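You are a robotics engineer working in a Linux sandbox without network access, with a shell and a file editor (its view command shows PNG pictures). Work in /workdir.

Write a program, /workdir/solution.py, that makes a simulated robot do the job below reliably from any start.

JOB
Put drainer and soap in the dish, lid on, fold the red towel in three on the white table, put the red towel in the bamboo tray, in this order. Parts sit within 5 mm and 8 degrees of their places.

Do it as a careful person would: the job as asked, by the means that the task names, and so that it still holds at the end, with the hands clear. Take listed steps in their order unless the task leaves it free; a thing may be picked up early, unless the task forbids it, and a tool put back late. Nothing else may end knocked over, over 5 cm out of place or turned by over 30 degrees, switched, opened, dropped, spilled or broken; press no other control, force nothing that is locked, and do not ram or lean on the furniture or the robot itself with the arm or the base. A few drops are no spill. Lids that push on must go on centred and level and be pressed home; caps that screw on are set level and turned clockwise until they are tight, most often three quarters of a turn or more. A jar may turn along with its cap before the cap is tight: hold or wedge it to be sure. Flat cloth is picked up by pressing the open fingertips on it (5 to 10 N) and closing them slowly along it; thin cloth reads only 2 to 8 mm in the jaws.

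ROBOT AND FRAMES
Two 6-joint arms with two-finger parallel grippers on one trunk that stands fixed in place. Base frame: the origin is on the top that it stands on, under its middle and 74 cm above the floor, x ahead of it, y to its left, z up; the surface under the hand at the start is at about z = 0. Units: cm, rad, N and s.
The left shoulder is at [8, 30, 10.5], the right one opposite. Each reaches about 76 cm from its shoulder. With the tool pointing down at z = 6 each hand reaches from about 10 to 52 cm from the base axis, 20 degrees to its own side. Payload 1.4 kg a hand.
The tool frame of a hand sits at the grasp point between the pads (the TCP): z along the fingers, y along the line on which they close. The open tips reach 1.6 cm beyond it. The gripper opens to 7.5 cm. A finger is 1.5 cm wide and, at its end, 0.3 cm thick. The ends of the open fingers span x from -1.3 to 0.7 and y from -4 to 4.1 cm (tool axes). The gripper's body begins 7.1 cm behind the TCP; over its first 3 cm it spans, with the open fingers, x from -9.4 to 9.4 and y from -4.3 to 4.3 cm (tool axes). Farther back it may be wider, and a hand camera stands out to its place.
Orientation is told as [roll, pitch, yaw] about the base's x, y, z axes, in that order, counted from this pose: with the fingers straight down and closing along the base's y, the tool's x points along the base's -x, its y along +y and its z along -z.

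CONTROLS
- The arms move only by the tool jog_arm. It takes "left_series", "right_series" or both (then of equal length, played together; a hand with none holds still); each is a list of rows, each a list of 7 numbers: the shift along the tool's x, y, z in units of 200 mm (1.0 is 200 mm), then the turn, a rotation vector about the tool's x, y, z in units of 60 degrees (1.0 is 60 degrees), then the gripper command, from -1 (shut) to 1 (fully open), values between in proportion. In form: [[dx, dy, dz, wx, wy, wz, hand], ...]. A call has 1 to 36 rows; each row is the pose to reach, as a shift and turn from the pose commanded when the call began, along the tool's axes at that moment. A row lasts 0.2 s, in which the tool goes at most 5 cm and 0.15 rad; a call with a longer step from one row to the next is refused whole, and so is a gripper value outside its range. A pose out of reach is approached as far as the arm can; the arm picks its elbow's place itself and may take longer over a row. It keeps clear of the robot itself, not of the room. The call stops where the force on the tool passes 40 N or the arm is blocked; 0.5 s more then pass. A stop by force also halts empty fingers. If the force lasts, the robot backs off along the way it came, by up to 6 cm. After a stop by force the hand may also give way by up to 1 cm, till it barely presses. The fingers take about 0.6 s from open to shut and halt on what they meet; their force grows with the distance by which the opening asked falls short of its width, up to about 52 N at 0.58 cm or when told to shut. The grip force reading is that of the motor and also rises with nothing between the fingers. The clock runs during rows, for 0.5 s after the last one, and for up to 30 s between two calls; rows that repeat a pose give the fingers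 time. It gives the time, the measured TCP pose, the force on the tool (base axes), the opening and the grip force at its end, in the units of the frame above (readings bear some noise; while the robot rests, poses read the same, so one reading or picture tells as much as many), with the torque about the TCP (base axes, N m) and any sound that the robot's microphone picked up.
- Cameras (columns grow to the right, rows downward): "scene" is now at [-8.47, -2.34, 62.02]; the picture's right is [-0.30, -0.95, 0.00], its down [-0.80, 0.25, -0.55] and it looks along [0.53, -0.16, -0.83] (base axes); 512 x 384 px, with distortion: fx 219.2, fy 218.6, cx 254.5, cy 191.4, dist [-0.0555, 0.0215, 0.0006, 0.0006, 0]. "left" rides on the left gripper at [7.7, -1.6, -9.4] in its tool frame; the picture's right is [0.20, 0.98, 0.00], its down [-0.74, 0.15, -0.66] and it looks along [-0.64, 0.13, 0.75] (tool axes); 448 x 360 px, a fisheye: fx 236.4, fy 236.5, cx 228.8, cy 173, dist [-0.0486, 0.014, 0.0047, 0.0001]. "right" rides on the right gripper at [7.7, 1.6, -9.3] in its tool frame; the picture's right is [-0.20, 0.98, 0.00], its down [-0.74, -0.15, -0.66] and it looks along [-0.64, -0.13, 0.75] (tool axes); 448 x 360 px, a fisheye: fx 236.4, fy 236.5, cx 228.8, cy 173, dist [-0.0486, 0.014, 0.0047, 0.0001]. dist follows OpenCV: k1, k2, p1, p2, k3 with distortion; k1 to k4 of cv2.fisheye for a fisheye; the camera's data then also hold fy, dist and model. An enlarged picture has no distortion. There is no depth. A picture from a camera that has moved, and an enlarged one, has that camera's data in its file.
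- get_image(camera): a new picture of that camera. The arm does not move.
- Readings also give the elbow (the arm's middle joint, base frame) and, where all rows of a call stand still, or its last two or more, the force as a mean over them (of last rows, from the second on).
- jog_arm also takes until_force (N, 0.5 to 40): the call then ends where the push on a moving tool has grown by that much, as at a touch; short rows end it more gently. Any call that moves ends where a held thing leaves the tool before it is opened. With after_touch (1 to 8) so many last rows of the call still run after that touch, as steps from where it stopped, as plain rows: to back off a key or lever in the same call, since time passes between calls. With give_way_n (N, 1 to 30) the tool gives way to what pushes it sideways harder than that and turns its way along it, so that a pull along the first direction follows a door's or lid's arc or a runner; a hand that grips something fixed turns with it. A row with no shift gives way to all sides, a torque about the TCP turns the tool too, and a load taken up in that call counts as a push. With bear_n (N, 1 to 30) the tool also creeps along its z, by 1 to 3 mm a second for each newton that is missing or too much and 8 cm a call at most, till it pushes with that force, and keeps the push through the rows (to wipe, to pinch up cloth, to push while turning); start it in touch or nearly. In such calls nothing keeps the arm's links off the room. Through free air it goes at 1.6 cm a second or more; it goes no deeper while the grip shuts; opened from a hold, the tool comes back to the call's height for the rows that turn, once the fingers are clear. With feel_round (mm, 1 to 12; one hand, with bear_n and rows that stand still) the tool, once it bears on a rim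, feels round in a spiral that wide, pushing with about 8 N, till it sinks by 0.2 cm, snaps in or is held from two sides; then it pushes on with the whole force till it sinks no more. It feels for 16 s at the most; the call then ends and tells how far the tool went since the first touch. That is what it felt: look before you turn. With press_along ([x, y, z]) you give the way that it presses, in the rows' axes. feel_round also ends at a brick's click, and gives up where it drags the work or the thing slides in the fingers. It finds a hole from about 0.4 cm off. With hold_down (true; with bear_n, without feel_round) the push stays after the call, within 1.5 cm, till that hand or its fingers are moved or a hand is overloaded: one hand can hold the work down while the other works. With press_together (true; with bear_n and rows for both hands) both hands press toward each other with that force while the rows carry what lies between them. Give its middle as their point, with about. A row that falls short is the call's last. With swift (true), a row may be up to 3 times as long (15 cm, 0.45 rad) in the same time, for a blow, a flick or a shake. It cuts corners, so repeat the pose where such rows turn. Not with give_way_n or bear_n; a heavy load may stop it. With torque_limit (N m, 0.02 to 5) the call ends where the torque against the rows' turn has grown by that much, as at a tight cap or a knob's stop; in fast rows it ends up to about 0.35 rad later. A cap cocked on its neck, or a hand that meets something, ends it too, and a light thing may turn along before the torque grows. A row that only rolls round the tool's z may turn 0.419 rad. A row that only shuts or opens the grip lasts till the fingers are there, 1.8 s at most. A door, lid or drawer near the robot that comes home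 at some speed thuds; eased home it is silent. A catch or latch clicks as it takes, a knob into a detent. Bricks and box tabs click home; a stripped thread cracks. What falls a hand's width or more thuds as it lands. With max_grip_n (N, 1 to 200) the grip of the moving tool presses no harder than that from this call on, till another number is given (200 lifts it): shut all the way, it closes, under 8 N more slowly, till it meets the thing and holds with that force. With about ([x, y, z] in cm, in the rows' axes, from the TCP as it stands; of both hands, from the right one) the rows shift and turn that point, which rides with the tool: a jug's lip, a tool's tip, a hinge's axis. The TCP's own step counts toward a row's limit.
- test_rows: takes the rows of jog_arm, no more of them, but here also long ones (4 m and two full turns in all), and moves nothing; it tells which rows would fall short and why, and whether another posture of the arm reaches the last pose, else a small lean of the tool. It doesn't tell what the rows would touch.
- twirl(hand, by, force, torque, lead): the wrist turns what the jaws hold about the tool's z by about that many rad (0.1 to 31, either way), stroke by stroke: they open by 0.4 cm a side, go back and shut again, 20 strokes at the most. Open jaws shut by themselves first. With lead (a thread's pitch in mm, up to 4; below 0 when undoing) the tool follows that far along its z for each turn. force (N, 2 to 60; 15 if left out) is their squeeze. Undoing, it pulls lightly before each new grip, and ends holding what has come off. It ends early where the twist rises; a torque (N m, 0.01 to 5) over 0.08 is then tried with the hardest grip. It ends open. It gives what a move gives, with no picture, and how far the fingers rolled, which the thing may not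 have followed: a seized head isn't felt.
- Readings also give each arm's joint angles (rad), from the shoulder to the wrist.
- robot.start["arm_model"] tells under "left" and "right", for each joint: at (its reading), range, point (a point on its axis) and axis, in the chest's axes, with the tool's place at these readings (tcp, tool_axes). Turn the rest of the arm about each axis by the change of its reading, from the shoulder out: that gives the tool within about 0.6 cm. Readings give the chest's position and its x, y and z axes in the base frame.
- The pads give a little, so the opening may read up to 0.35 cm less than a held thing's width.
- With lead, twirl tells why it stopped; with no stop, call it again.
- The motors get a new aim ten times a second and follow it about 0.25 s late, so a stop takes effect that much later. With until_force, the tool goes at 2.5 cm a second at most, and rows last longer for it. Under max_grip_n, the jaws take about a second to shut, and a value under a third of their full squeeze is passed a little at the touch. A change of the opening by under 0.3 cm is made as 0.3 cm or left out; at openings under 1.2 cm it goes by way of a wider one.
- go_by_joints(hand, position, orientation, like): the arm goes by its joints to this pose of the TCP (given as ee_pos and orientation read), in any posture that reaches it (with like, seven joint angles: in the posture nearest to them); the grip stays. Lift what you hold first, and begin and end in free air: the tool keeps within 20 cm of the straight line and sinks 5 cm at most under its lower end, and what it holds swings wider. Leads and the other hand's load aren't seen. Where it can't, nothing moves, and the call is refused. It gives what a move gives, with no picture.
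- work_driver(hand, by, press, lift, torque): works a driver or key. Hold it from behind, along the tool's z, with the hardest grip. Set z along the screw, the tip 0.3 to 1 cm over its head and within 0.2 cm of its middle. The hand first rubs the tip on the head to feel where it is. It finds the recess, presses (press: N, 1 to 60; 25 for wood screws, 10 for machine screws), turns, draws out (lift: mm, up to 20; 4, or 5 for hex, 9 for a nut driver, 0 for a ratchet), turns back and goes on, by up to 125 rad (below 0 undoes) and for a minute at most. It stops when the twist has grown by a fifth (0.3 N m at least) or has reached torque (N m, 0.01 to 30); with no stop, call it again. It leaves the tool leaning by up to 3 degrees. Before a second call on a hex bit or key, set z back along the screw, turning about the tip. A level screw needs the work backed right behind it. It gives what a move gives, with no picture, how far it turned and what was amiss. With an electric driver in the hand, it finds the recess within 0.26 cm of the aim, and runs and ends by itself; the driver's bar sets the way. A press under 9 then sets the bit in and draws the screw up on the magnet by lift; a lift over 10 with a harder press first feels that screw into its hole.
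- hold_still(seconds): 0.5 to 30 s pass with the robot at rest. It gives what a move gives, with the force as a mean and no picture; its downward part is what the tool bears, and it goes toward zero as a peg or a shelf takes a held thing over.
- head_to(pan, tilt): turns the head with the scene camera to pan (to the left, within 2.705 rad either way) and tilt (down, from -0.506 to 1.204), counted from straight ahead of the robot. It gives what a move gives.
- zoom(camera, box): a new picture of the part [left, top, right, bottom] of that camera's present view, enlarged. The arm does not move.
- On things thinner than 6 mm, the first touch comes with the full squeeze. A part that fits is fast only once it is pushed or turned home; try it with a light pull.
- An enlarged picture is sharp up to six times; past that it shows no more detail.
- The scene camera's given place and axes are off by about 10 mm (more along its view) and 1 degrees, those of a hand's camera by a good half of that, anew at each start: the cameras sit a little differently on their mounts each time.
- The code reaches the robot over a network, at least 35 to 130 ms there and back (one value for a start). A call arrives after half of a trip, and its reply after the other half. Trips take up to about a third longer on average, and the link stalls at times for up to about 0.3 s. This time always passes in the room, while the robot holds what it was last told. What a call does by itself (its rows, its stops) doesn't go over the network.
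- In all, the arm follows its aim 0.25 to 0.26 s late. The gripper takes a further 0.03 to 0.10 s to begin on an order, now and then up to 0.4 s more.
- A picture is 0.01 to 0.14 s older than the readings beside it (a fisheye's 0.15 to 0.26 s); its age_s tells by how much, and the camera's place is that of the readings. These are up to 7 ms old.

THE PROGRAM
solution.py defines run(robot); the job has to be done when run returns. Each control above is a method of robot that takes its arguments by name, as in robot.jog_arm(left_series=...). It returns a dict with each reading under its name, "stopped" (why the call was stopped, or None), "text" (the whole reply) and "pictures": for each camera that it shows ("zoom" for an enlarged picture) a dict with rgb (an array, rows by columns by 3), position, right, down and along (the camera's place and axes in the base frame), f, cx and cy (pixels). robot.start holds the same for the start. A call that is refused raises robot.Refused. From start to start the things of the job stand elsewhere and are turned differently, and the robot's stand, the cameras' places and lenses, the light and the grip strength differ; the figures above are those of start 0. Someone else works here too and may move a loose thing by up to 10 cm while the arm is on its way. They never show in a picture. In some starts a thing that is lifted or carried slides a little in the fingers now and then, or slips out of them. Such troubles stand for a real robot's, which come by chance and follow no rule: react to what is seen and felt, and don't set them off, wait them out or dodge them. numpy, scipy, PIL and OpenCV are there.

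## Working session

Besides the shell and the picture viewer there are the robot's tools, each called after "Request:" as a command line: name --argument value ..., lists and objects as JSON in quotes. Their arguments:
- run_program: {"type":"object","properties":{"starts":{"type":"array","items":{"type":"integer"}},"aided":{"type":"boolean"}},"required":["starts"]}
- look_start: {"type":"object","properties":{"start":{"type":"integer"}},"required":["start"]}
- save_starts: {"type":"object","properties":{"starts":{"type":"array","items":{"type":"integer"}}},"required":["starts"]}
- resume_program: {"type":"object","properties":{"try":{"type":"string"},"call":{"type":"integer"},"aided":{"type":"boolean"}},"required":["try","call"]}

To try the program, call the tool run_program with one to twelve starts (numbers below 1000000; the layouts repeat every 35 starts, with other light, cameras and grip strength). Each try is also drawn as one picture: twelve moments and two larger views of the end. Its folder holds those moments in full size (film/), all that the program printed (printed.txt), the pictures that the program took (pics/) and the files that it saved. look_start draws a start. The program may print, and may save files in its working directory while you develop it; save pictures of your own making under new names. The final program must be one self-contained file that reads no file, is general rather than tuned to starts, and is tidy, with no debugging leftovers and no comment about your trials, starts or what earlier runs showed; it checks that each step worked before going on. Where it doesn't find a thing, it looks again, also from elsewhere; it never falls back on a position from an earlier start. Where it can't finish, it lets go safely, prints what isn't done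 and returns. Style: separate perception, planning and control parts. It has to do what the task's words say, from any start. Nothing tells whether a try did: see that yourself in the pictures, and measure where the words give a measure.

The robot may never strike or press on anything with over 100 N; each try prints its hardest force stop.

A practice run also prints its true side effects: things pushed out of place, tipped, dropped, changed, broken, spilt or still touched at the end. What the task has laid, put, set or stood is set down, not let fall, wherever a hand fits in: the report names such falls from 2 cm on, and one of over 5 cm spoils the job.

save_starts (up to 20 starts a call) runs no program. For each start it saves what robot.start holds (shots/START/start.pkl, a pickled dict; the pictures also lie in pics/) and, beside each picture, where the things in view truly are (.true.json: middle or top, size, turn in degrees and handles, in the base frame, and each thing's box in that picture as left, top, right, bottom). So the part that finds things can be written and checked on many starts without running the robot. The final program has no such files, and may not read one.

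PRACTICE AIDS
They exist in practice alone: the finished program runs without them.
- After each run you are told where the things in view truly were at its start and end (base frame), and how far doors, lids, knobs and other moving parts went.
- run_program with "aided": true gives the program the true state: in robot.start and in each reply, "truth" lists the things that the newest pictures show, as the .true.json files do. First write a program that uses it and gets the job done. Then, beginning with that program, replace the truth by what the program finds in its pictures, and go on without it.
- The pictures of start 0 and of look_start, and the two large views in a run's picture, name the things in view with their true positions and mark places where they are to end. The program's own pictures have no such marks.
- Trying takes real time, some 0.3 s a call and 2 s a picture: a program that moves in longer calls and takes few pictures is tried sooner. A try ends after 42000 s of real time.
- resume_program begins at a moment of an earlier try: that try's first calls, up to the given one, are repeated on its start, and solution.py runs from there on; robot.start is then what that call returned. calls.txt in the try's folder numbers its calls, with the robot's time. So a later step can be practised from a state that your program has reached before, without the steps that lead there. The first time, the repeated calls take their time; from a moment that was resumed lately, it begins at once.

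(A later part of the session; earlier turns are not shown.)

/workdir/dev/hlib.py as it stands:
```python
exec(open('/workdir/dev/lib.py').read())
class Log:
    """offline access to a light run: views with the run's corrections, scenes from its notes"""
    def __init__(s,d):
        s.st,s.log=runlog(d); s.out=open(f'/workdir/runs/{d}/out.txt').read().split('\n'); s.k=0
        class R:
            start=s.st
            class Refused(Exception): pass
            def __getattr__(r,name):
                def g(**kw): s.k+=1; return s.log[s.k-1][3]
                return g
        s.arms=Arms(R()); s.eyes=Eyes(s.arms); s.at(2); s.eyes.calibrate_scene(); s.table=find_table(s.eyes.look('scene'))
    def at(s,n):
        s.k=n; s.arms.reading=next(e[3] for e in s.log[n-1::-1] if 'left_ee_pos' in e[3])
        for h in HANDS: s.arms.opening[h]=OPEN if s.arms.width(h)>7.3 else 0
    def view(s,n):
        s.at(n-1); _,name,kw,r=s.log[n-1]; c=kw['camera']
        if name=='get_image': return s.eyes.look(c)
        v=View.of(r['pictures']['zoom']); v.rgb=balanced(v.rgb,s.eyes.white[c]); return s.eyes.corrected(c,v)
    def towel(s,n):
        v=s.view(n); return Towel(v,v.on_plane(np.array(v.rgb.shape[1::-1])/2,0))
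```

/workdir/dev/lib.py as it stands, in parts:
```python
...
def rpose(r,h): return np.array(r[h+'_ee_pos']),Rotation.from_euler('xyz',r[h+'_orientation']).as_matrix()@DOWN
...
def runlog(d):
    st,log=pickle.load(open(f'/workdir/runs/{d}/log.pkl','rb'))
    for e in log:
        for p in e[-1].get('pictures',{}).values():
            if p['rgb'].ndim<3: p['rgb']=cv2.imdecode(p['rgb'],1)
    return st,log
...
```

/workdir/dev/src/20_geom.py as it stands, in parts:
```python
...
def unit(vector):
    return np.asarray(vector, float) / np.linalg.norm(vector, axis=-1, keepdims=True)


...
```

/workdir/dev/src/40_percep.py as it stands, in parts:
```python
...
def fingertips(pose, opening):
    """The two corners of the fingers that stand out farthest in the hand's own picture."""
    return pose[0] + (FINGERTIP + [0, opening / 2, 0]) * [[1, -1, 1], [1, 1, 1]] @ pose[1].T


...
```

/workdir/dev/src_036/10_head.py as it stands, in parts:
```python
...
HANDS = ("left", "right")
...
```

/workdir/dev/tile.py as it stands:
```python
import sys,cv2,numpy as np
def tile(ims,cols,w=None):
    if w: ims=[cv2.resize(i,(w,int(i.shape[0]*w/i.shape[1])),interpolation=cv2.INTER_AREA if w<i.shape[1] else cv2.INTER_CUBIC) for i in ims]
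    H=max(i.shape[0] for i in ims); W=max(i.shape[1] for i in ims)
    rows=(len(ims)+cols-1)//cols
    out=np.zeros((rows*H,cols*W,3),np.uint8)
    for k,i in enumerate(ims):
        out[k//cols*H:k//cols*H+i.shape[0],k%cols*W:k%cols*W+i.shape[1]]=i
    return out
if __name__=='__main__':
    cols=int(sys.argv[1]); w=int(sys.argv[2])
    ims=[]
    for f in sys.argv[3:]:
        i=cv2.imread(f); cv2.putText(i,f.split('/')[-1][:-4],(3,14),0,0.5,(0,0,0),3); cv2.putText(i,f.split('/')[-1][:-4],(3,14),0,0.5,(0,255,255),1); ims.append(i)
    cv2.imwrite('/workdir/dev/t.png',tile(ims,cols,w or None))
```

View /workdir/dev/t.png

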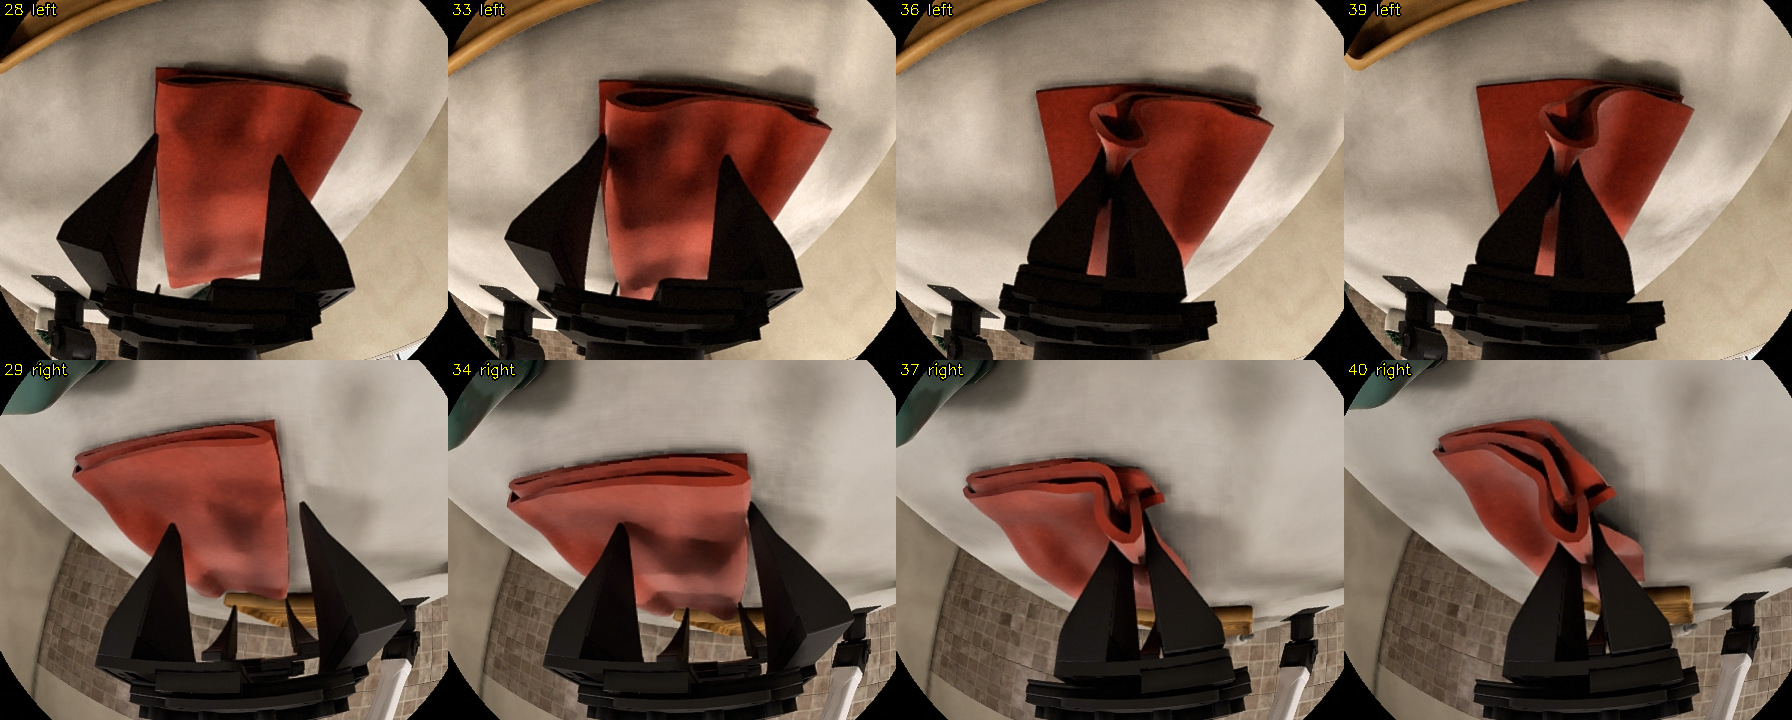

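```bash
cd /workdir/dev; cat src/30_control.py; grep -n "def pressing" -A14 src/*.py; cat t68.py
```

```text
# ======================================================================================================================
# Control
# ======================================================================================================================

class Arms:
    """Moves the arms along paths of poses and keeps track of the pose and opening that each one was last told."""

    ROWS, ROW_SHIFT, ROW_TURN = 36, 4.9, 0.147
    SWING = np.array([0.7, 1, 1, 1, 1, 0.7])

    def __init__(self, robot):
        self.robot = robot
        self.reading = robot.start
        self.aim = {hand: self.pose(hand) for hand in HANDS}
        self.opening = {hand: OPEN if self.width(hand) > 1 else 0.0 for hand in HANDS}
        self.unsure = set()  # the hands whose command is known only from their readings

    def pose(self, hand):
        turned = Rotation.from_euler("xyz", self.reading[f"{hand}_orientation"]).as_matrix()
        return np.array(self.reading[f"{hand}_ee_pos"], float), turned @ DOWN

    def joints(self, hand):
        return np.delete(self.reading[f"{hand}_joint angles"], 2)

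    def width(self, hand):
        return self.reading[f"{hand}_width"]

    def squeezes(self, hand):
        """Whether the fingers press on something thicker than cloth."""
        return self.width(hand) > 1.0 and self.reading[f"{hand}_gripper_force"] > 1.5

    def call(self, control, **arguments):
        try:
            reply = getattr(self.robot, control)(**arguments)
        except self.robot.Refused as reason:
            raise Failed(f"the robot refused {control}: {reason}") from reason
        if "left_ee_pos" in reply:
            self.reading = reply
        return reply

    def steps(self, paths, shift, turn):
        """Cuts paths of equal length into rows that both hands can play together."""
        rows = {hand: [] for hand in paths}
        last = {hand: (*self.aim[hand], self.opening[hand]) for hand in paths}
        for points in zip(*paths.values()):
            goals = {hand: (np.asarray(p[0], float), p[1], p[2] if len(p) > 2 else last[hand][2])
                     for hand, p in zip(paths, points)}
            count = max(max(np.linalg.norm(goal[0] - last[hand][0]) / shift,
                            np.linalg.norm(rotation_vector(last[hand][1].T @ goal[1])) / turn, 1)
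                        for hand, goal in goals.items())
            count = int(np.ceil(count))
            for hand, goal in goals.items():
                rows[hand] += [(*blend(last[hand], goal, (k + 1) / count), goal[2]) for k in range(count)]
            last = goals
        return rows

    def eased(self, hand, rows):
        """The rows with a start and a stop that take one swing of the hanging towel, and so don't set it swinging."""
        rows = [(*self.aim[hand], rows[0][2])] + rows
        progress = np.cumsum(np.convolve(np.ones(len(rows) - 1), self.SWING / self.SWING.sum()))
        index = np.minimum(progress.astype(int), len(rows) - 2)
        return [(*blend(rows[k], rows[k + 1], share), rows[k + 1][2]) for k, share in zip(index, progress - index)]

    def follow(self, paths, shift=ROW_SHIFT, turn=ROW_TURN, ease=False, **options):
        """Plays paths of (position, rotation[, opening]); tells whether the hands got to their ends."""
        rows = self.steps(paths, shift, turn)
        if ease:
            rows = {hand: self.eased(hand, series) for hand, series in rows.items()}
        for _ in range(8):
            done = self.jog({hand: series[:self.ROWS] for hand, series in rows.items()}, **options)
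            rows = self.steps({hand: series[done:] for hand, series in rows.items()}, self.ROW_SHIFT, self.ROW_TURN)
            if not done or not any(rows.values()):
                return done > 0
        return False

    def jog(self, rows, **options):
        """Plays one call, which ends where a row falls short. Gives the number of rows played; 0 after a mishap."""
        before = {hand: self.joints(hand) for hand in rows}
        series = {f"{hand}_series": [self.encode(hand, *row) for row in rows[hand]] for hand in rows}
        reply = self.call("jog_arm", **series, **options)
        short = re.search(r"out of reach.*?row (\d+)", reply["text"])
        done = int(short[1]) if short else max(map(len, rows.values()))
        for hand, path in rows.items():
            self.aim[hand], self.opening[hand] = path[done - 1][:2], path[0 if reply["stopped"] else done - 1][2]
            if reply["stopped"] or f"{hand} hand out of reach" in reply["text"]:
                self.resync(hand, [before[hand], self.joints(hand)])
        miss = max(np.linalg.norm(self.aim[hand][0] - path[done - 1][0]) for hand, path in rows.items())
        return 0 if reply["stopped"] or miss > 2.5 else done

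    def encode(self, hand, position, rot, opening):
        start, axes = self.aim[hand]
        row = [*(axes.T @ (position - start) / 20), *(rotation_vector(axes.T @ rot) / (np.pi / 3)),
               np.clip(2 * opening / OPEN - 1, -1, 1)]
        return [float(value) for value in row]

    def resync(self, hand, way):
        """Works out the command from the readings: having come this way, each joint trails it by its friction."""
        lead = np.zeros(6)
        for step in np.diff(way, axis=0):
            lead = np.clip(lead + step, -DEAD_BAND, DEAD_BAND)
        self.aim[hand] = forward(hand, self.joints(hand) + lead)
        self.unsure.add(hand)

    def check_aim(self, hand):
        """A hand that rests in free air is where it was told to be."""
        if np.linalg.norm(self.aim[hand][0] - self.pose(hand)[0]) > 2.5:
            note('LAG', hand, self.aim[hand][0] - self.pose(hand)[0])
            self.resync(hand, [self.joints(hand)])

    def go(self, goals, **options):
        return self.follow({hand: [goal] for hand, goal in goals.items()}, **options)

    def set_jaws(self, hands, opening, **options):
        return self.go({hand: (*self.aim[hand], opening) for hand in hands}, **options)

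    def overshoot(self, hand, pose):
        """The command that brings the readings to this pose in spite of the joints' friction."""
        joints = reaching(hand, pose, 0.16)
        if joints is None:
            raise Failed(f"the {hand} hand cannot reach its aim")
        return (*forward(hand, joints + DEAD_BAND * np.clip((joints - self.joints(hand)) / 0.004, -1, 1)), *pose[2:])

    def leading(self, hand, path):
        """The commands that keep the readings on a path of poses in spite of the joints' friction."""
        commands, last = [], self.joints(hand)
        lead = np.nan_to_num(inverse(hand, *self.aim[hand]) - last)
        for joints in (inverse(hand, *pose) for pose in path):
            lead, last = np.clip(lead + DEAD_BAND * (joints - last) / 0.004, -DEAD_BAND, DEAD_BAND), joints
            commands.append(forward(hand, joints + lead))
        return commands

    def track(self, paths, **options):
        """Like `follow`, with the readings, rather than the command, on the paths."""
        return self.follow({hand: self.leading(hand, path) for hand, path in paths.items()}, **options)

    def settle(self, goals, shift=2.0, **options):
        """A short, straight move that ends with the readings, rather than the command, at the goals."""
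        return self.go({hand: self.overshoot(hand, goal) for hand, goal in goals.items()}, shift=shift, **options)

    def approach(self, hand, goal, trim, shift=1.0):
        """One of a series of short moves in free air. `trim` makes up for earlier misses; gives the next trim."""
        self.settle({hand: (goal[0] + trim, *goal[1:])}, shift)
        return np.clip(trim + 0.45 * (goal[0] - self.pose(hand)[0]), -0.5, 0.5)

    def insist(self, hand, goal):
        """Makes up for the joints' give under a steady load, by commanding them on by what they lag."""
        for _ in range(3):
            lag = np.clip(np.nan_to_num(inverse(hand, *goal) - self.joints(hand)), -0.09, 0.09)
            joints = within_limits(inverse(hand, *self.aim[hand]) + lag, 0.02)
            if np.all(np.abs(lag) < DEAD_BAND + 0.008) or joint_room(joints) < 0:
                return
            if not self.go({hand: forward(hand, joints)}, shift=1.0, turn=0.04):
                return
src/20_geom.py:243:def pressing(hand, pose, force):
src/20_geom.py-244-    """The command with which the soft joints press the fingertips, at rest at this pose, down with this force."""
src/20_geom.py-245-    joints = inverse(hand, *pose[:2])
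src/20_geom.py-246-    levers = (tip_of(forward(hand, joints + 1e-4 * np.eye(6))) - tip_of(forward(hand, joints)))[:, 2] / 1e-4
src/20_geom.py-247-    return (*forward(hand, within_limits(joints - force * levers / STIFFNESS, 0.01)), *pose[2:])
src/20_geom.py-248-
src/20_geom.py-249-
src/20_geom.py-250-def arm_spheres(hand, joints, opening=0.0):
src/20_geom.py-251-    """Centres and radii of spheres that cover the arm; the last eight are the fingers, the very last two their tips."""
src/20_geom.py-252-    origins, axes = link_frames(hand, np.nan_to_num(joints))
src/20_geom.py-253-    half = opening / 2
src/20_geom.py-254-    fingers = np.array([[x, side * (half + y), z, radius] for x, y, z, radius in
src/20_geom.py-255-                        ((-2.6, 1.0, -5.5, 1.7), (-1.5, 0.7, -3.0, 1.3), (-0.7, 0.4, -0.8, 1.0), (-0.3, 0.1, 0.9, 0.7))
src/20_geom.py-256-                        for side in (-1, 1)])
src/20_geom.py-257-    places = np.vstack([ARM_SPHERES[:, 1:4] * [1, SIDE[hand], 1], fingers[:, :3]])
exec(open('/workdir/dev/lib.py').read())
import re
for d in sorted(glob.glob('/workdir/runs/'+sys.argv[1]+'_start*')):
    out=open(d+'/out.txt').read().split('\n')
    ks=[i for i,l in enumerate(out) if ' stow ' in l]
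    if not ks: continue
    k=ks[-1]; rest=out[k:]
    lifted=[l for l in rest if ' lifted ' in l]
    if not lifted: continue
    n=int(lifted[-1].split()[0]); st,log=pickle.load(open(d+'/log.pkl','rb'))
    W=[(log[j][3]['left_width'],log[j][3]['right_width']) for j in range(n-2,n+4) if 'left_width' in log[j][3] and log[j][3]['left_width']<3]
    tw=[l for l in out[:k] if ' towel ' in l][-1].split(']')[1].split(',')[-1]
    ta=next(l for l in rest if ' towel [' in l).split(']')[1].split(',')[-2:]
    pr=re.findall(r'\[\[[^,]*,[^,]*,([^\]]*)\],\[[^,]*,[^,]*,([^\]]*)\]',next(l for l in rest if ' pressed ' in l))
    print(d[-10]+d[-3:],'w',tw,'tilt',out[k].split()[-1],'L',*[w[0] for w in W],'R',*[w[1] for w in W],'n',len(lifted),'z,f',*['%s,%s'%p for p in pr],'after',*ta)
```

```bash
cd /workdir/dev; cat > t73.py <<'E'
exec(open('hlib.py').read())
d='039_start560'
st,log=runlog(d)
for n0 in (27,59,90,121):
  print()
  for n in range(n0,n0+12):
    e=log[n-1]
    if e[1]!='jog_arm': continue
    r=e[3]; s=f'{n} rows{len(e[2]["left_series"])} '
    for h in HANDS:
        p=rpose(r,h); f=fingertips(p,r[h+'_width']); f=f[np.argsort(f[:,0])]
        s+=f'| {h} w{r[h+"_width"]:.2f} out{f[0]} in{f[-1]} F{np.array(r[h+"_wrist_force"])}'
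    print(s)
E
python3 t73.py; grep -n "def fingertips" -A8 src/*.py
```

```text
27 rows3 | left w6.98 out[32.55  4.88  3.27] in[39.63  4.02  4.9 ] F[0.3 0.1 2.1]| right w6.98 out[ 28.77 -18.31   2.41] in[ 35.87 -19.25   3.94] F[-2.  -0.4  0.9]
30 rows7 | left w6.98 out[31.06  5.21  0.61] in[38.16  4.31  2.14] F[1.1 0.1 1.6]| right w6.98 out[ 28.19 -18.28  -0.31] in[ 35.32 -19.15   1.07] F[ 1.9 -0.2  5.1]
31 rows5 | left w6.98 out[33.35  4.88  1.68] in[40.43  3.98  3.29] F[-5.4  4.1 -0.8]| right w6.98 out[ 30.15 -18.16   0.07] in[ 37.27 -19.1    1.5 ] F[-4.4  0.2 -0.3]
32 rows1 | left w6.98 out[32.86  5.02  0.96] in[39.99  4.09  2.32] F[-1.7  0.8  1.1]| right w6.98 out[ 30.01 -18.31  -0.29] in[ 37.15 -19.2    1.03] F[-2.3  0.3  3.7]
35 rows1 | left w0.72 out[35.92  4.57  1.54] in[36.95  4.43  1.74] F[-0.8 -2.   1.3]| right w0.86 out[ 33.25 -18.64   0.22] in[ 34.42 -18.78   0.44] F[-0.6 -1.   1.1]
38 rows3 | left w0.72 out[34.45  4.63  4.05] in[35.48  4.5   4.27] F[ 1.1 -0.5 -3.6]| right w0.83 out[ 31.45 -18.44   3.41] in[ 32.59 -18.57   3.64] F[-0.4  0.9 -4.2]

59 rows3 | left w6.98 out[29.2   5.11  3.14] in[36.28  4.16  4.74] F[ 0.4 -0.4  2. ]| right w6.95 out[ 25.35 -17.83   2.23] in[ 32.41 -18.85   3.77] F[-1.6 -1.1  0.8]
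62 rows7 | left w6.98 out[29.03  5.27  0.39] in[36.13  4.3   1.92] F[-1.1 -0.6  6.8]| right w6.95 out[ 25.66 -18.04  -0.31] in[ 32.74 -19.01   1.11] F[0.6 0.4 5.5]
63 rows5 | left w6.98 out[31.2   5.04  1.41] in[38.28  4.05  3.01] F[-4.   4.  -0.7]| right w6.95 out[ 26.41 -17.99  -0.24] in[ 33.54 -18.96   0.92] F[-5.2 -1.4 -0.1]
64 rows1 | left w6.98 out[30.68  5.3   0.77] in[37.79  4.28  2.18] F[-0.5  0.8  2.1]| right w6.95 out[ 26.79 -17.81  -0.3 ] in[ 33.91 -18.79   0.92] F[-3.   1.3  4.6]
67 rows1 | left w0.68 out[34.26  4.42  1.8 ] in[35.25  4.28  2.02] F[-1.   0.7  3.3]| right w1.08 out[ 30.38 -18.19   0.19] in[ 31.76 -18.37   0.47] F[-0.3  0.   3.1]
70 rows3 | left w0.68 out[32.12  4.98  4.19] in[33.11  4.84  4.41] F[ 4.2 -1.5 -3.1]| right w1.08 out[ 28.74 -17.94   3.51] in[ 30.12 -18.1    3.8 ] F[-0.1 -1.5 -4.3]

90 rows3 | left w6.98 out[25.37  5.64  2.95] in[32.43  4.63  4.56] F[-1.7  4.3  0. ]| right w6.98 out[ 21.28 -17.32   2.24] in[ 28.37 -18.35   3.75] F[-0.9  1.6  3.3]
93 rows7 | left w6.98 out[25.39  5.63  0.42] in[32.47  4.61  1.99] F[ 0.3 -1.2  5.4]| right w6.98 out[ 20.69 -17.41  -0.26] in[ 27.79 -18.44   1.16] F[1.6 1.4 4.8]
94 rows5 | left w6.98 out[27.5   5.54  1.29] in[34.57  4.52  2.89] F[-4.7  5.  -0.8]| right w6.98 out[ 22.04 -17.44  -0.14] in[ 29.19 -18.42   1.07] F[-4.5 -0.9 -0.8]
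95 rows1 | left w6.98 out[27.16  5.71  0.74] in[34.26  4.65  2.15] F[-0.8  0.7  2.9]| right w6.98 out[ 22.08 -17.51  -0.27] in[ 29.23 -18.5    0.94] F[-2.4 -0.9  4.7]
98 rows1 | left w0.79 out[30.22  5.23  1.31] in[31.32  5.07  1.53] F[-1.   0.3  1.9]| right w0.83 out[ 25.66 -17.85   0.35] in[ 26.8  -18.     0.57] F[-1.3 -1.2  4. ]
101 rows3 | left w0.76 out[28.63  5.3   4.06] in[29.69  5.14  4.3 ] F[ 1.9  0.3 -2.6]| right w0.79 out[ 23.84 -17.45   3.63] in[ 24.94 -17.6    3.85] F[ 0.8 -1.4 -3. ]

121 rows3 | left w6.98 out[22.83  5.77  3.  ] in[29.91  4.84  4.61] F[-2.   3.5  0.6]| right w6.98 out[ 18.57 -16.91   2.2 ] in[ 25.66 -17.95   3.71] F[-1.7  0.8  2.9]
124 rows7 | left w6.98 out[24.06  5.76  0.52] in[31.14  4.76  2.09] F[-3.1  2.7  3.9]| right w6.98 out[ 18.14 -17.37  -0.35] in[ 25.25 -18.36   1.07] F[0.3 2.2 2.8]
125 rows5 | left w6.98 out[25.61  5.62  1.29] in[32.69  4.65  2.87] F[-1.9  2.8 -1.4]| right w6.98 out[ 19.91 -17.08  -0.22] in[ 27.04 -18.05   1.14] F[-4.  -1.7 -0.3]
126 rows1 | left w6.98 out[25.4   5.75  0.72] in[32.51  4.73  2.13] F[-1.1 -0.7  2.4]| right w6.98 out[ 19.91 -17.26  -0.36] in[ 27.04 -18.25   0.98] F[0.4 1.4 6.2]
129 rows1 | left w0.79 out[28.7   5.11  1.52] in[29.79  4.96  1.75] F[ 0.6 -1.3  4.6]| right w1.22 out[ 23.06 -17.91   0.18] in[ 24.58 -18.12   0.48] F[0.5 0.9 3.7]
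132 rows3 | left w0.79 out[27.17  5.72  4.22] in[28.26  5.57  4.46] F[ 0.6 -0.1 -2.6]| right w1.19 out[ 21.21 -17.25   3.56] in[ 22.69 -17.45   3.86] F[ 0.7 -0.9 -3.3]
src/40_percep.py:139:def fingertips(pose, opening):
src/40_percep.py-140-    """The two corners of the fingers that stand out farthest in the hand's own picture."""
src/40_percep.py-141-    return pose[0] + (FINGERTIP + [0, opening / 2, 0]) * [[1, -1, 1], [1, 1, 1]] @ pose[1].T
src/40_percep.py-142-
src/40_percep.py-143-
src/40_percep.py-144-def find_fingertip(brightness, guess):
src/40_percep.py-145-    """The apex of the dark finger that reaches up to about this pixel, or None where the contrast is poor."""
src/40_percep.py-146-    zoom, (left, top) = 4, np.round(guess).astype(int) - (28, 24)
src/40_percep.py-147-    window = cv2.resize(brightness[top:top + 64, left:left + 56], None, fx=zoom, fy=zoom, interpolation=cv2.INTER_CUBIC)
```

```bash
cd /workdir/dev; cat > t74.py <<'E'
exec(open('/workdir/dev/lib.py').read())
import re
for d in sorted(glob.glob('/workdir/runs/'+sys.argv[1]+'_start*')):
    if not os.path.exists(d+'/log.pkl'): continue
    st,log=pickle.load(open(d+'/log.pkl','rb'))
    J=[e for e in log if e[1]=='jog_arm']
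    for k,e in enumerate(J):
        if k<5: continue
        for h in HANDS:
            ser=e[2].get(h+'_series')
            if ser and len(ser)==1 and ser[0][6]==-1 and 6.5<J[k-1][3][h+'_width']<7.2 and e[3][h+'_width']<2.5:
                R=[J[j][3] for j in range(k-4,k+2)]
                P=[rpose(r,h) for r in R]; F=[fingertips(p,r[h+'_width']) for p,r in zip(P,R)]
                i=F[1][:,2].argmin(); u=unit((F[1][1-i]-F[1][i])[:2])
                z=[f[i,2]-F[1][i,2] for f in F]; s=[(f[i]-F[1][i])[:2]@u for f in F]
                print(d[-12:-9],d[-3:],h[0],'z0 %5.2f hov %.2f| dz slide %5.2f press %5.2f shut %5.2f | ds %5.2f %5.2f %5.2f | Fz %5.1f %5.1f %5.1f | w %.2f'%(F[1][i,2],F[0][i,2],z[2],z[3],z[4],s[2],s[3],s[4],*[R[j][h+'_wrist_force'][2] for j in (1,2,3)],R[5][h+'_width']))
E
python3 t74.py '03[4567]'
```

```text
034 525 l z0  0.14 hov 2.32| dz slide  0.12 press -0.01 shut  0.83 | ds  1.55  1.44  5.32 | Fz   6.9  -0.4   5.0 | w 1.09
034 525 r z0 -0.32 hov 1.89| dz slide  0.02 press  0.00 shut  0.60 | ds  1.28  1.24  5.03 | Fz   6.2   4.4   5.5 | w 0.94
034 526 l z0 -0.12 hov 2.09| dz slide  0.05 press -0.03 shut  0.89 | ds  1.62  1.51  5.51 | Fz   6.7   1.4   4.3 | w 0.80
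034 526 r z0  0.36 hov 2.08| dz slide  0.12 press  0.07 shut  0.59 | ds  1.37  1.39  5.00 | Fz   7.5   0.7   3.8 | w 1.04
034 527 l z0 -0.16 hov 2.36| dz slide -0.04 press -0.08 shut  0.41 | ds  1.64  1.68  5.13 | Fz   2.0  -0.8   5.7 | w 0.94
034 527 r z0  0.15 hov 2.20| dz slide  0.01 press -0.05 shut  0.89 | ds  1.19  1.29  4.61 | Fz   5.9   0.4   1.5 | w 0.83
034 528 l z0 -0.26 hov 1.90| dz slide  0.11 press  0.07 shut  0.37 | ds  0.17  0.11  5.28 | Fz   9.5   6.4  11.4 | w 0.79
034 528 r z0  0.13 hov 1.92| dz slide  0.03 press -0.04 shut  0.49 | ds  0.74  0.66  5.17 | Fz  10.3   2.3   8.3 | w 0.79
034 529 l z0  0.04 hov 2.11| dz slide  0.06 press -0.02 shut  0.68 | ds  1.14  1.11  4.94 | Fz   7.6   3.2   6.1 | w 0.80
034 529 r z0 -0.05 hov 2.07| dz slide  0.01 press -0.05 shut  0.62 | ds  0.61  0.84  4.81 | Fz   7.7   0.7   7.0 | w 0.87
034 530 l z0  0.25 hov 2.22| dz slide  0.22 press -0.00 shut  1.08 | ds  1.70  1.57  5.53 | Fz  10.6   0.1   5.7 | w 0.79
034 530 r z0 -0.01 hov 2.01| dz slide  0.04 press -0.03 shut  0.49 | ds  0.96  1.11  4.92 | Fz   3.6   1.5   6.6 | w 0.77
034 531 l z0  0.31 hov 2.10| dz slide  0.01 press -0.01 shut  0.84 | ds  1.32  1.32  5.27 | Fz  12.8   1.0   5.7 | w 0.73
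034 531 r z0  0.11 hov 1.98| dz slide  0.03 press -0.01 shut  0.79 | ds  1.24  1.14  4.97 | Fz  12.1   1.5   5.3 | w 0.82
034 532 l z0  0.27 hov 2.16| dz slide  0.08 press -0.03 shut  0.58 | ds  1.39  1.29  4.83 | Fz  10.2  -0.5   5.8 | w 0.86
034 532 r z0  0.09 hov 2.21| dz slide  0.06 press -0.02 shut  0.84 | ds  1.09  1.03  4.66 | Fz   9.8   0.8   7.6 | w 0.79
034 533 l z0  0.08 hov 2.26| dz slide  0.06 press -0.01 shut  0.76 | ds  1.41  1.34  5.41 | Fz   7.7  -0.1   6.2 | w 0.80
034 533 r z0  0.25 hov 2.13| dz slide  0.15 press -0.06 shut  0.88 | ds  0.96  0.84  4.82 | Fz   6.6  -0.1   7.1 | w 1.00
034 534 l z0 -0.11 hov 2.08| dz slide  0.02 press -0.08 shut  0.92 | ds  0.45  1.68  6.15 | Fz   2.7   0.7   5.8 | w 0.80
034 534 r z0  0.60 hov 2.07| dz slide  0.08 press  0.03 shut  0.83 | ds  1.63  1.60  5.33 | Fz  13.4  -0.6   2.9 | w 0.80
034 535 l z0  0.02 hov 2.22| dz slide  0.05 press -0.03 shut  0.59 | ds  1.04  0.95  5.07 | Fz   8.4   1.6   6.5 | w 0.72
034 535 r z0 -0.08 hov 2.25| dz slide  0.08 press  0.02 shut  0.86 | ds  0.68  0.64  5.36 | Fz   8.0   1.2   7.4 | w 0.68
034 535 r z0 -0.04 hov 2.44| dz slide  0.03 press  0.02 shut  0.47 | ds  0.91  0.84  5.00 | Fz   3.5   2.1   6.0 | w 1.16
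034 536 l z0 -0.09 hov 2.13| dz slide  0.04 press -0.02 shut  0.58 | ds  1.27  1.20  4.82 | Fz   7.4   2.7   7.2 | w 0.78
034 536 r z0  0.29 hov 2.01| dz slide  0.04 press -0.01 shut  0.66 | ds  0.76  0.83  5.03 | Fz   5.5   1.2   7.2 | w 0.80
035 537 l z0 -0.06 hov 1.89| dz slide  0.07 press -0.02 shut  0.86 | ds  1.17  1.12  5.69 | Fz   8.0   2.4   7.7 | w 0.89
035 537 r z0  0.06 hov 1.51| dz slide -0.00 press -0.03 shut  0.42 | ds  0.52  1.12  5.64 | Fz   6.6   1.7   8.6 | w 1.02
035 538 l z0  0.00 hov 2.15| dz slide  0.06 press  0.01 shut  0.48 | ds  0.57  0.50  5.32 | Fz   4.4   2.9   6.9 | w 0.83
035 538 r z0  0.07 hov 2.06| dz slide  0.24 press  0.01 shut  1.03 | ds  1.67  1.71  5.42 | Fz   3.7   1.6   3.8 | w 0.74
035 539 l z0  0.39 hov 2.19| dz slide  0.23 press  0.15 shut  1.15 | ds  1.63  1.53  6.03 | Fz   9.8   4.1   7.8 | w 0.70
035 539 r z0  0.50 hov 2.22| dz slide  0.13 press  0.03 shut  1.09 | ds  1.49  1.40  5.14 | Fz  11.0   0.7   4.3 | w 0.95
035 540 l z0  0.04 hov 1.83| dz slide  0.02 press -0.01 shut  0.60 | ds  0.18  0.15  5.74 | Fz  11.7   7.7  11.1 | w 0.80
035 540 r z0  1.60 hov 2.67| dz slide  0.78 press  0.46 shut  0.72 | ds  1.57  1.55  4.73 | Fz   5.6  -2.0   1.5 | w 0.61
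035 540 r z0  1.55 hov 3.31| dz slide  0.71 press  0.52 shut  0.88 | ds  1.57  1.40  4.56 | Fz   8.7   0.1   2.1 | w 0.70
035 541 l z0  0.31 hov 2.17| dz slide  0.15 press -0.03 shut  0.65 | ds  1.50  1.42  5.15 | Fz  10.4   0.5   5.8 | w 1.09
035 541 r z0 -0.00 hov 1.98| dz slide  0.07 press -0.02 shut  0.61 | ds  0.99  0.97  5.17 | Fz   9.8   3.0   8.2 | w 0.86
035 542 l z0 -0.03 hov 2.07| dz slide  0.04 press  0.01 shut  0.61 | ds  1.56  1.57  5.17 | Fz   9.3   0.0   5.0 | w 0.99
035 542 r z0 -0.25 hov 2.01| dz slide  0.04 press  0.02 shut  0.45 | ds  0.14  0.10  5.06 | Fz   8.2   6.9   9.8 | w 1.03
035 543 l z0  0.01 hov 2.09| dz slide  0.10 press -0.03 shut  0.64 | ds  1.17  1.10  5.04 | Fz   9.2   1.0   6.4 | w 1.02
035 543 r z0  0.05 hov 2.00| dz slide  0.09 press  0.01 shut  0.65 | ds  1.89  1.88  5.53 | Fz   8.2   1.9   4.9 | w 1.22
035 544 l z0 -0.02 hov 2.16| dz slide  0.03 press -0.01 shut  0.44 | ds  1.50  1.44  5.15 | Fz   8.8   1.2   6.1 | w 0.94
035 544 r z0  0.34 hov 1.97| dz slide  0.03 press -0.03 shut  0.83 | ds  1.30  1.23  5.52 | Fz  13.6   2.8   6.1 | w 1.04
035 545 l z0  0.16 hov 2.19| dz slide  0.08 press  0.02 shut  0.64 | ds  1.03  0.93  4.61 | Fz   7.7  -0.1   4.9 | w 0.91
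035 545 r z0  0.22 hov 2.10| dz slide  0.11 press -0.00 shut  0.69 | ds  1.80  1.79  5.56 | Fz  12.0   2.3   7.4 | w 1.04
035 546 l z0 -0.02 hov 2.15| dz slide  0.07 press  0.04 shut  0.55 | ds  1.50  1.45  5.16 | Fz   7.4   0.8   5.2 | w 0.94
035 546 r z0  0.07 hov 1.80| dz slide  0.04 press -0.01 shut  0.58 | ds  0.62  0.70  4.73 | Fz   3.4   1.8   5.9 | w 0.83
035 547 l z0  0.16 hov 2.15| dz slide  0.19 press -0.03 shut  0.79 | ds  1.45  1.38  5.21 | Fz   8.9   0.9   5.6 | w 0.94
035 547 r z0 -0.15 hov 1.94| dz slide  0.15 press  0.01 shut  0.62 | ds  1.16  1.10  5.03 | Fz   6.3   1.6   4.8 | w 0.94
035 548 l z0  0.63 hov 3.19| dz slide  1.14 press  0.32 shut  0.91 | ds  1.68  1.43  4.67 | Fz   3.4  -1.2   4.1 | w 1.09
035 548 r z0  0.25 hov 2.19| dz slide  0.10 press -0.05 shut  0.80 | ds  1.49  1.40  5.43 | Fz  11.2   1.6   4.8 | w 0.83
036 550 l z0  0.33 hov 2.01| dz slide  0.16 press  0.03 shut  1.02 | ds  1.62  1.56  5.27 | Fz   8.6   1.2   7.7 | w 0.73
036 550 r z0  0.27 hov 1.95| dz slide  0.09 press -0.01 shut  0.83 | ds  1.69  1.60  5.70 | Fz  12.5   1.1   6.0 | w 0.67
036 550 l z0  0.34 hov 2.17| dz slide  0.10 press  0.00 shut  0.79 | ds  1.59  1.54  5.50 | Fz  10.1  -0.9   6.5 | w 0.92
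036 550 r z0  0.29 hov 2.00| dz slide  0.03 press -0.03 shut  0.80 | ds  1.32  1.25  5.64 | Fz  11.8   1.7   7.5 | w 0.65
036 550 r z0  0.29 hov 2.15| dz slide  0.08 press -0.02 shut  0.66 | ds  1.53  1.47  5.24 | Fz  12.1   0.3   7.9 | w 1.15
036 552 l z0 -0.04 hov 2.28| dz slide  0.17 press -0.02 shut  0.69 | ds  1.60  1.47  5.28 | Fz   5.6  -0.9   6.8 | w 0.94
036 552 r z0  0.28 hov 1.98| dz slide  0.12 press -0.01 shut  0.71 | ds  1.21  1.13  5.28 | Fz   9.0   2.2   8.0 | w 0.83
036 553 l z0  0.09 hov 2.12| dz slide  0.23 press -0.04 shut  0.97 | ds  1.48  1.38  5.39 | Fz   7.4   0.2   5.4 | w 1.05
036 553 r z0 -0.11 hov 1.97| dz slide  0.08 press -0.16 shut  0.77 | ds  1.52  1.59  5.11 | Fz   3.3   1.4   2.2 | w 0.92
036 554 l z0  0.16 hov 2.12| dz slide  0.14 press  0.07 shut  0.51 | ds  0.22  0.15  4.83 | Fz   9.5   5.0  10.0 | w 0.94
036 554 r z0 -0.01 hov 2.11| dz slide  0.06 press -0.04 shut  0.82 | ds  0.99  0.92  4.95 | Fz   8.5   0.0   5.9 | w 1.05
036 555 l z0  0.08 hov 2.11| dz slide  0.13 press  0.04 shut  0.96 | ds  1.21  1.14  5.22 | Fz   6.9  -0.1   5.9 | w 0.78
036 555 r z0 -0.03 hov 2.14| dz slide  0.03 press  0.05 shut  0.70 | ds  0.63  0.55  4.66 | Fz   9.4   3.4   8.1 | w 0.80
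036 556 l z0 -0.02 hov 1.95| dz slide  0.05 press  0.03 shut  0.56 | ds  0.58  0.54  5.62 | Fz   8.8   4.3  11.1 | w 0.82
036 556 r z0  0.77 hov 2.14| dz slide  0.11 press -0.00 shut  0.64 | ds  1.58  1.54  5.41 | Fz   9.5   1.7   7.1 | w 1.05
036 557 l z0  0.26 hov 2.11| dz slide  0.05 press  0.00 shut  0.73 | ds  1.69  1.63  5.17 | Fz   8.4  -0.1   5.6 | w 0.78
036 557 r z0 -0.04 hov 2.13| dz slide  0.05 press  0.02 shut  1.03 | ds  0.58  1.36  5.61 | Fz   6.7   1.2   5.8 | w 0.80
036 559 l z0  0.18 hov 2.14| dz slide  0.12 press  0.01 shut  0.64 | ds  1.46  1.38  5.22 | Fz   7.6   0.6   4.1 | w 0.88
036 559 r z0  0.29 hov 2.09| dz slide  0.15 press -0.04 shut  0.68 | ds  1.18  1.05  4.99 | Fz  10.8   0.4   6.3 | w 0.84
037 540 l z0  0.10 hov 2.13| dz slide  0.03 press -0.01 shut  0.60 | ds  1.03  0.97  5.20 | Fz   8.3   0.9   7.4 | w 0.85
037 540 r z0  1.35 hov 1.72| dz slide  0.24 press -0.02 shut  0.29 | ds  1.96  1.81  5.09 | Fz   5.6  -1.2   6.1 | w 1.12
037 549 l z0  0.02 hov 2.07| dz slide  0.07 press  0.02 shut  0.50 | ds  1.08  1.09  4.81 | Fz   5.5   1.4   6.1 | w 1.04
037 549 r z0  0.09 hov 2.10| dz slide  0.02 press -0.01 shut  0.67 | ds  1.10  1.06  5.74 | Fz   9.2   3.6   9.8 | w 0.83
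037 551 l z0 -0.16 hov 2.06| dz slide  0.05 press -0.01 shut  0.74 | ds  1.24  1.53  5.19 | Fz   7.7   0.8   7.1 | w 0.96
037 551 r z0  0.50 hov 2.16| dz slide  0.08 press -0.07 shut  0.81 | ds  1.49  1.43  4.98 | Fz   6.2  -0.2   2.5 | w 0.91
037 558 l z0  0.04 hov 1.95| dz slide  0.09 press  0.04 shut  0.92 | ds  1.19  1.12  5.83 | Fz   9.2   1.4   7.5 | w 0.84
037 558 r z0  0.13 hov 2.07| dz slide  0.05 press -0.00 shut  0.59 | ds  1.23  1.19  4.93 | Fz   9.0   2.9   5.8 | w 1.03
037 560 l z0  0.12 hov 2.14| dz slide  0.16 press  0.01 shut  0.72 | ds  1.37  1.27  5.42 | Fz   9.3  -0.6   6.1 | w 1.04
037 560 r z0 -0.32 hov 1.98| dz slide  0.08 press  0.05 shut  0.52 | ds  0.11  0.06  4.93 | Fz   5.7   5.9   8.9 | w 0.76
037 561 l z0 -0.09 hov 2.29| dz slide -0.00 press -0.05 shut  0.79 | ds  1.18  1.09  5.67 | Fz   7.4   1.3   7.8 | w 0.86
037 561 r z0  0.60 hov 2.14| dz slide  0.16 press  0.09 shut  0.44 | ds  1.25  1.21  5.16 | Fz  12.1   1.7   6.6 | w 0.92
037 562 l z0 -0.11 hov 2.18| dz slide -0.02 press -0.07 shut  0.39 | ds  1.17  1.51  5.12 | Fz   2.4   1.0   4.7 | w 0.82
037 562 r z0  0.19 hov 1.88| dz slide  0.03 press -0.05 shut  0.78 | ds  1.49  1.56  4.92 | Fz   6.8   0.6   4.5 | w 1.04
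037 563 l z0 -0.27 hov 2.07| dz slide  0.12 press  0.04 shut  0.37 | ds  0.25  0.57  4.81 | Fz   5.5   3.3   7.9 | w 1.24
037 563 r z0  0.14 hov 2.12| dz slide  0.06 press -0.05 shut  0.64 | ds  1.53  1.49  5.03 | Fz   6.7  -0.2   6.8 | w 1.04
037 564 l z0 -0.00 hov 1.94| dz slide  0.04 press -0.01 shut  0.53 | ds  0.85  0.79  5.11 | Fz   7.9   3.9   6.9 | w 0.70
037 564 r z0 -0.06 hov 2.08| dz slide  0.04 press  0.02 shut  0.67 | ds  0.86  0.88  5.13 | Fz   8.3   2.1   7.1 | w 1.18
037 564 l z0  0.06 hov 2.15| dz slide -0.01 press -0.06 shut  0.51 | ds  1.31  1.22  4.97 | Fz   5.9   0.1   5.0 | w 0.86
037 565 l z0  0.26 hov 2.22| dz slide  0.08 press -0.03 shut  0.91 | ds  1.56  1.50  5.07 | Fz   7.9   0.9   5.9 | w 0.81
037 565 r z0 -0.03 hov 2.06| dz slide  0.04 press  0.00 shut  0.72 | ds  0.11  0.70  5.26 | Fz   5.3   3.3   5.4 | w 0.84
037 566 l z0  0.19 hov 2.13| dz slide  0.04 press -0.05 shut  0.79 | ds  1.83  1.75  5.60 | Fz   8.3   0.6   4.7 | w 0.82
037 566 r z0  0.16 hov 2.10| dz slide  0.03 press -0.02 shut  0.71 | ds  1.47  1.38  5.42 | Fz  10.0   1.2   5.3 | w 0.83
037 567 l z0  0.16 hov 2.19| dz slide  0.08 press  0.02 shut  0.63 | ds  1.46  1.37  5.30 | Fz  10.2   1.7   5.7 | w 1.04
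037 567 r z0  0.32 hov 2.10| dz slide  0.17 press -0.03 shut  0.80 | ds  1.08  1.03  4.91 | Fz   9.7   1.5   6.6 | w 0.95
```

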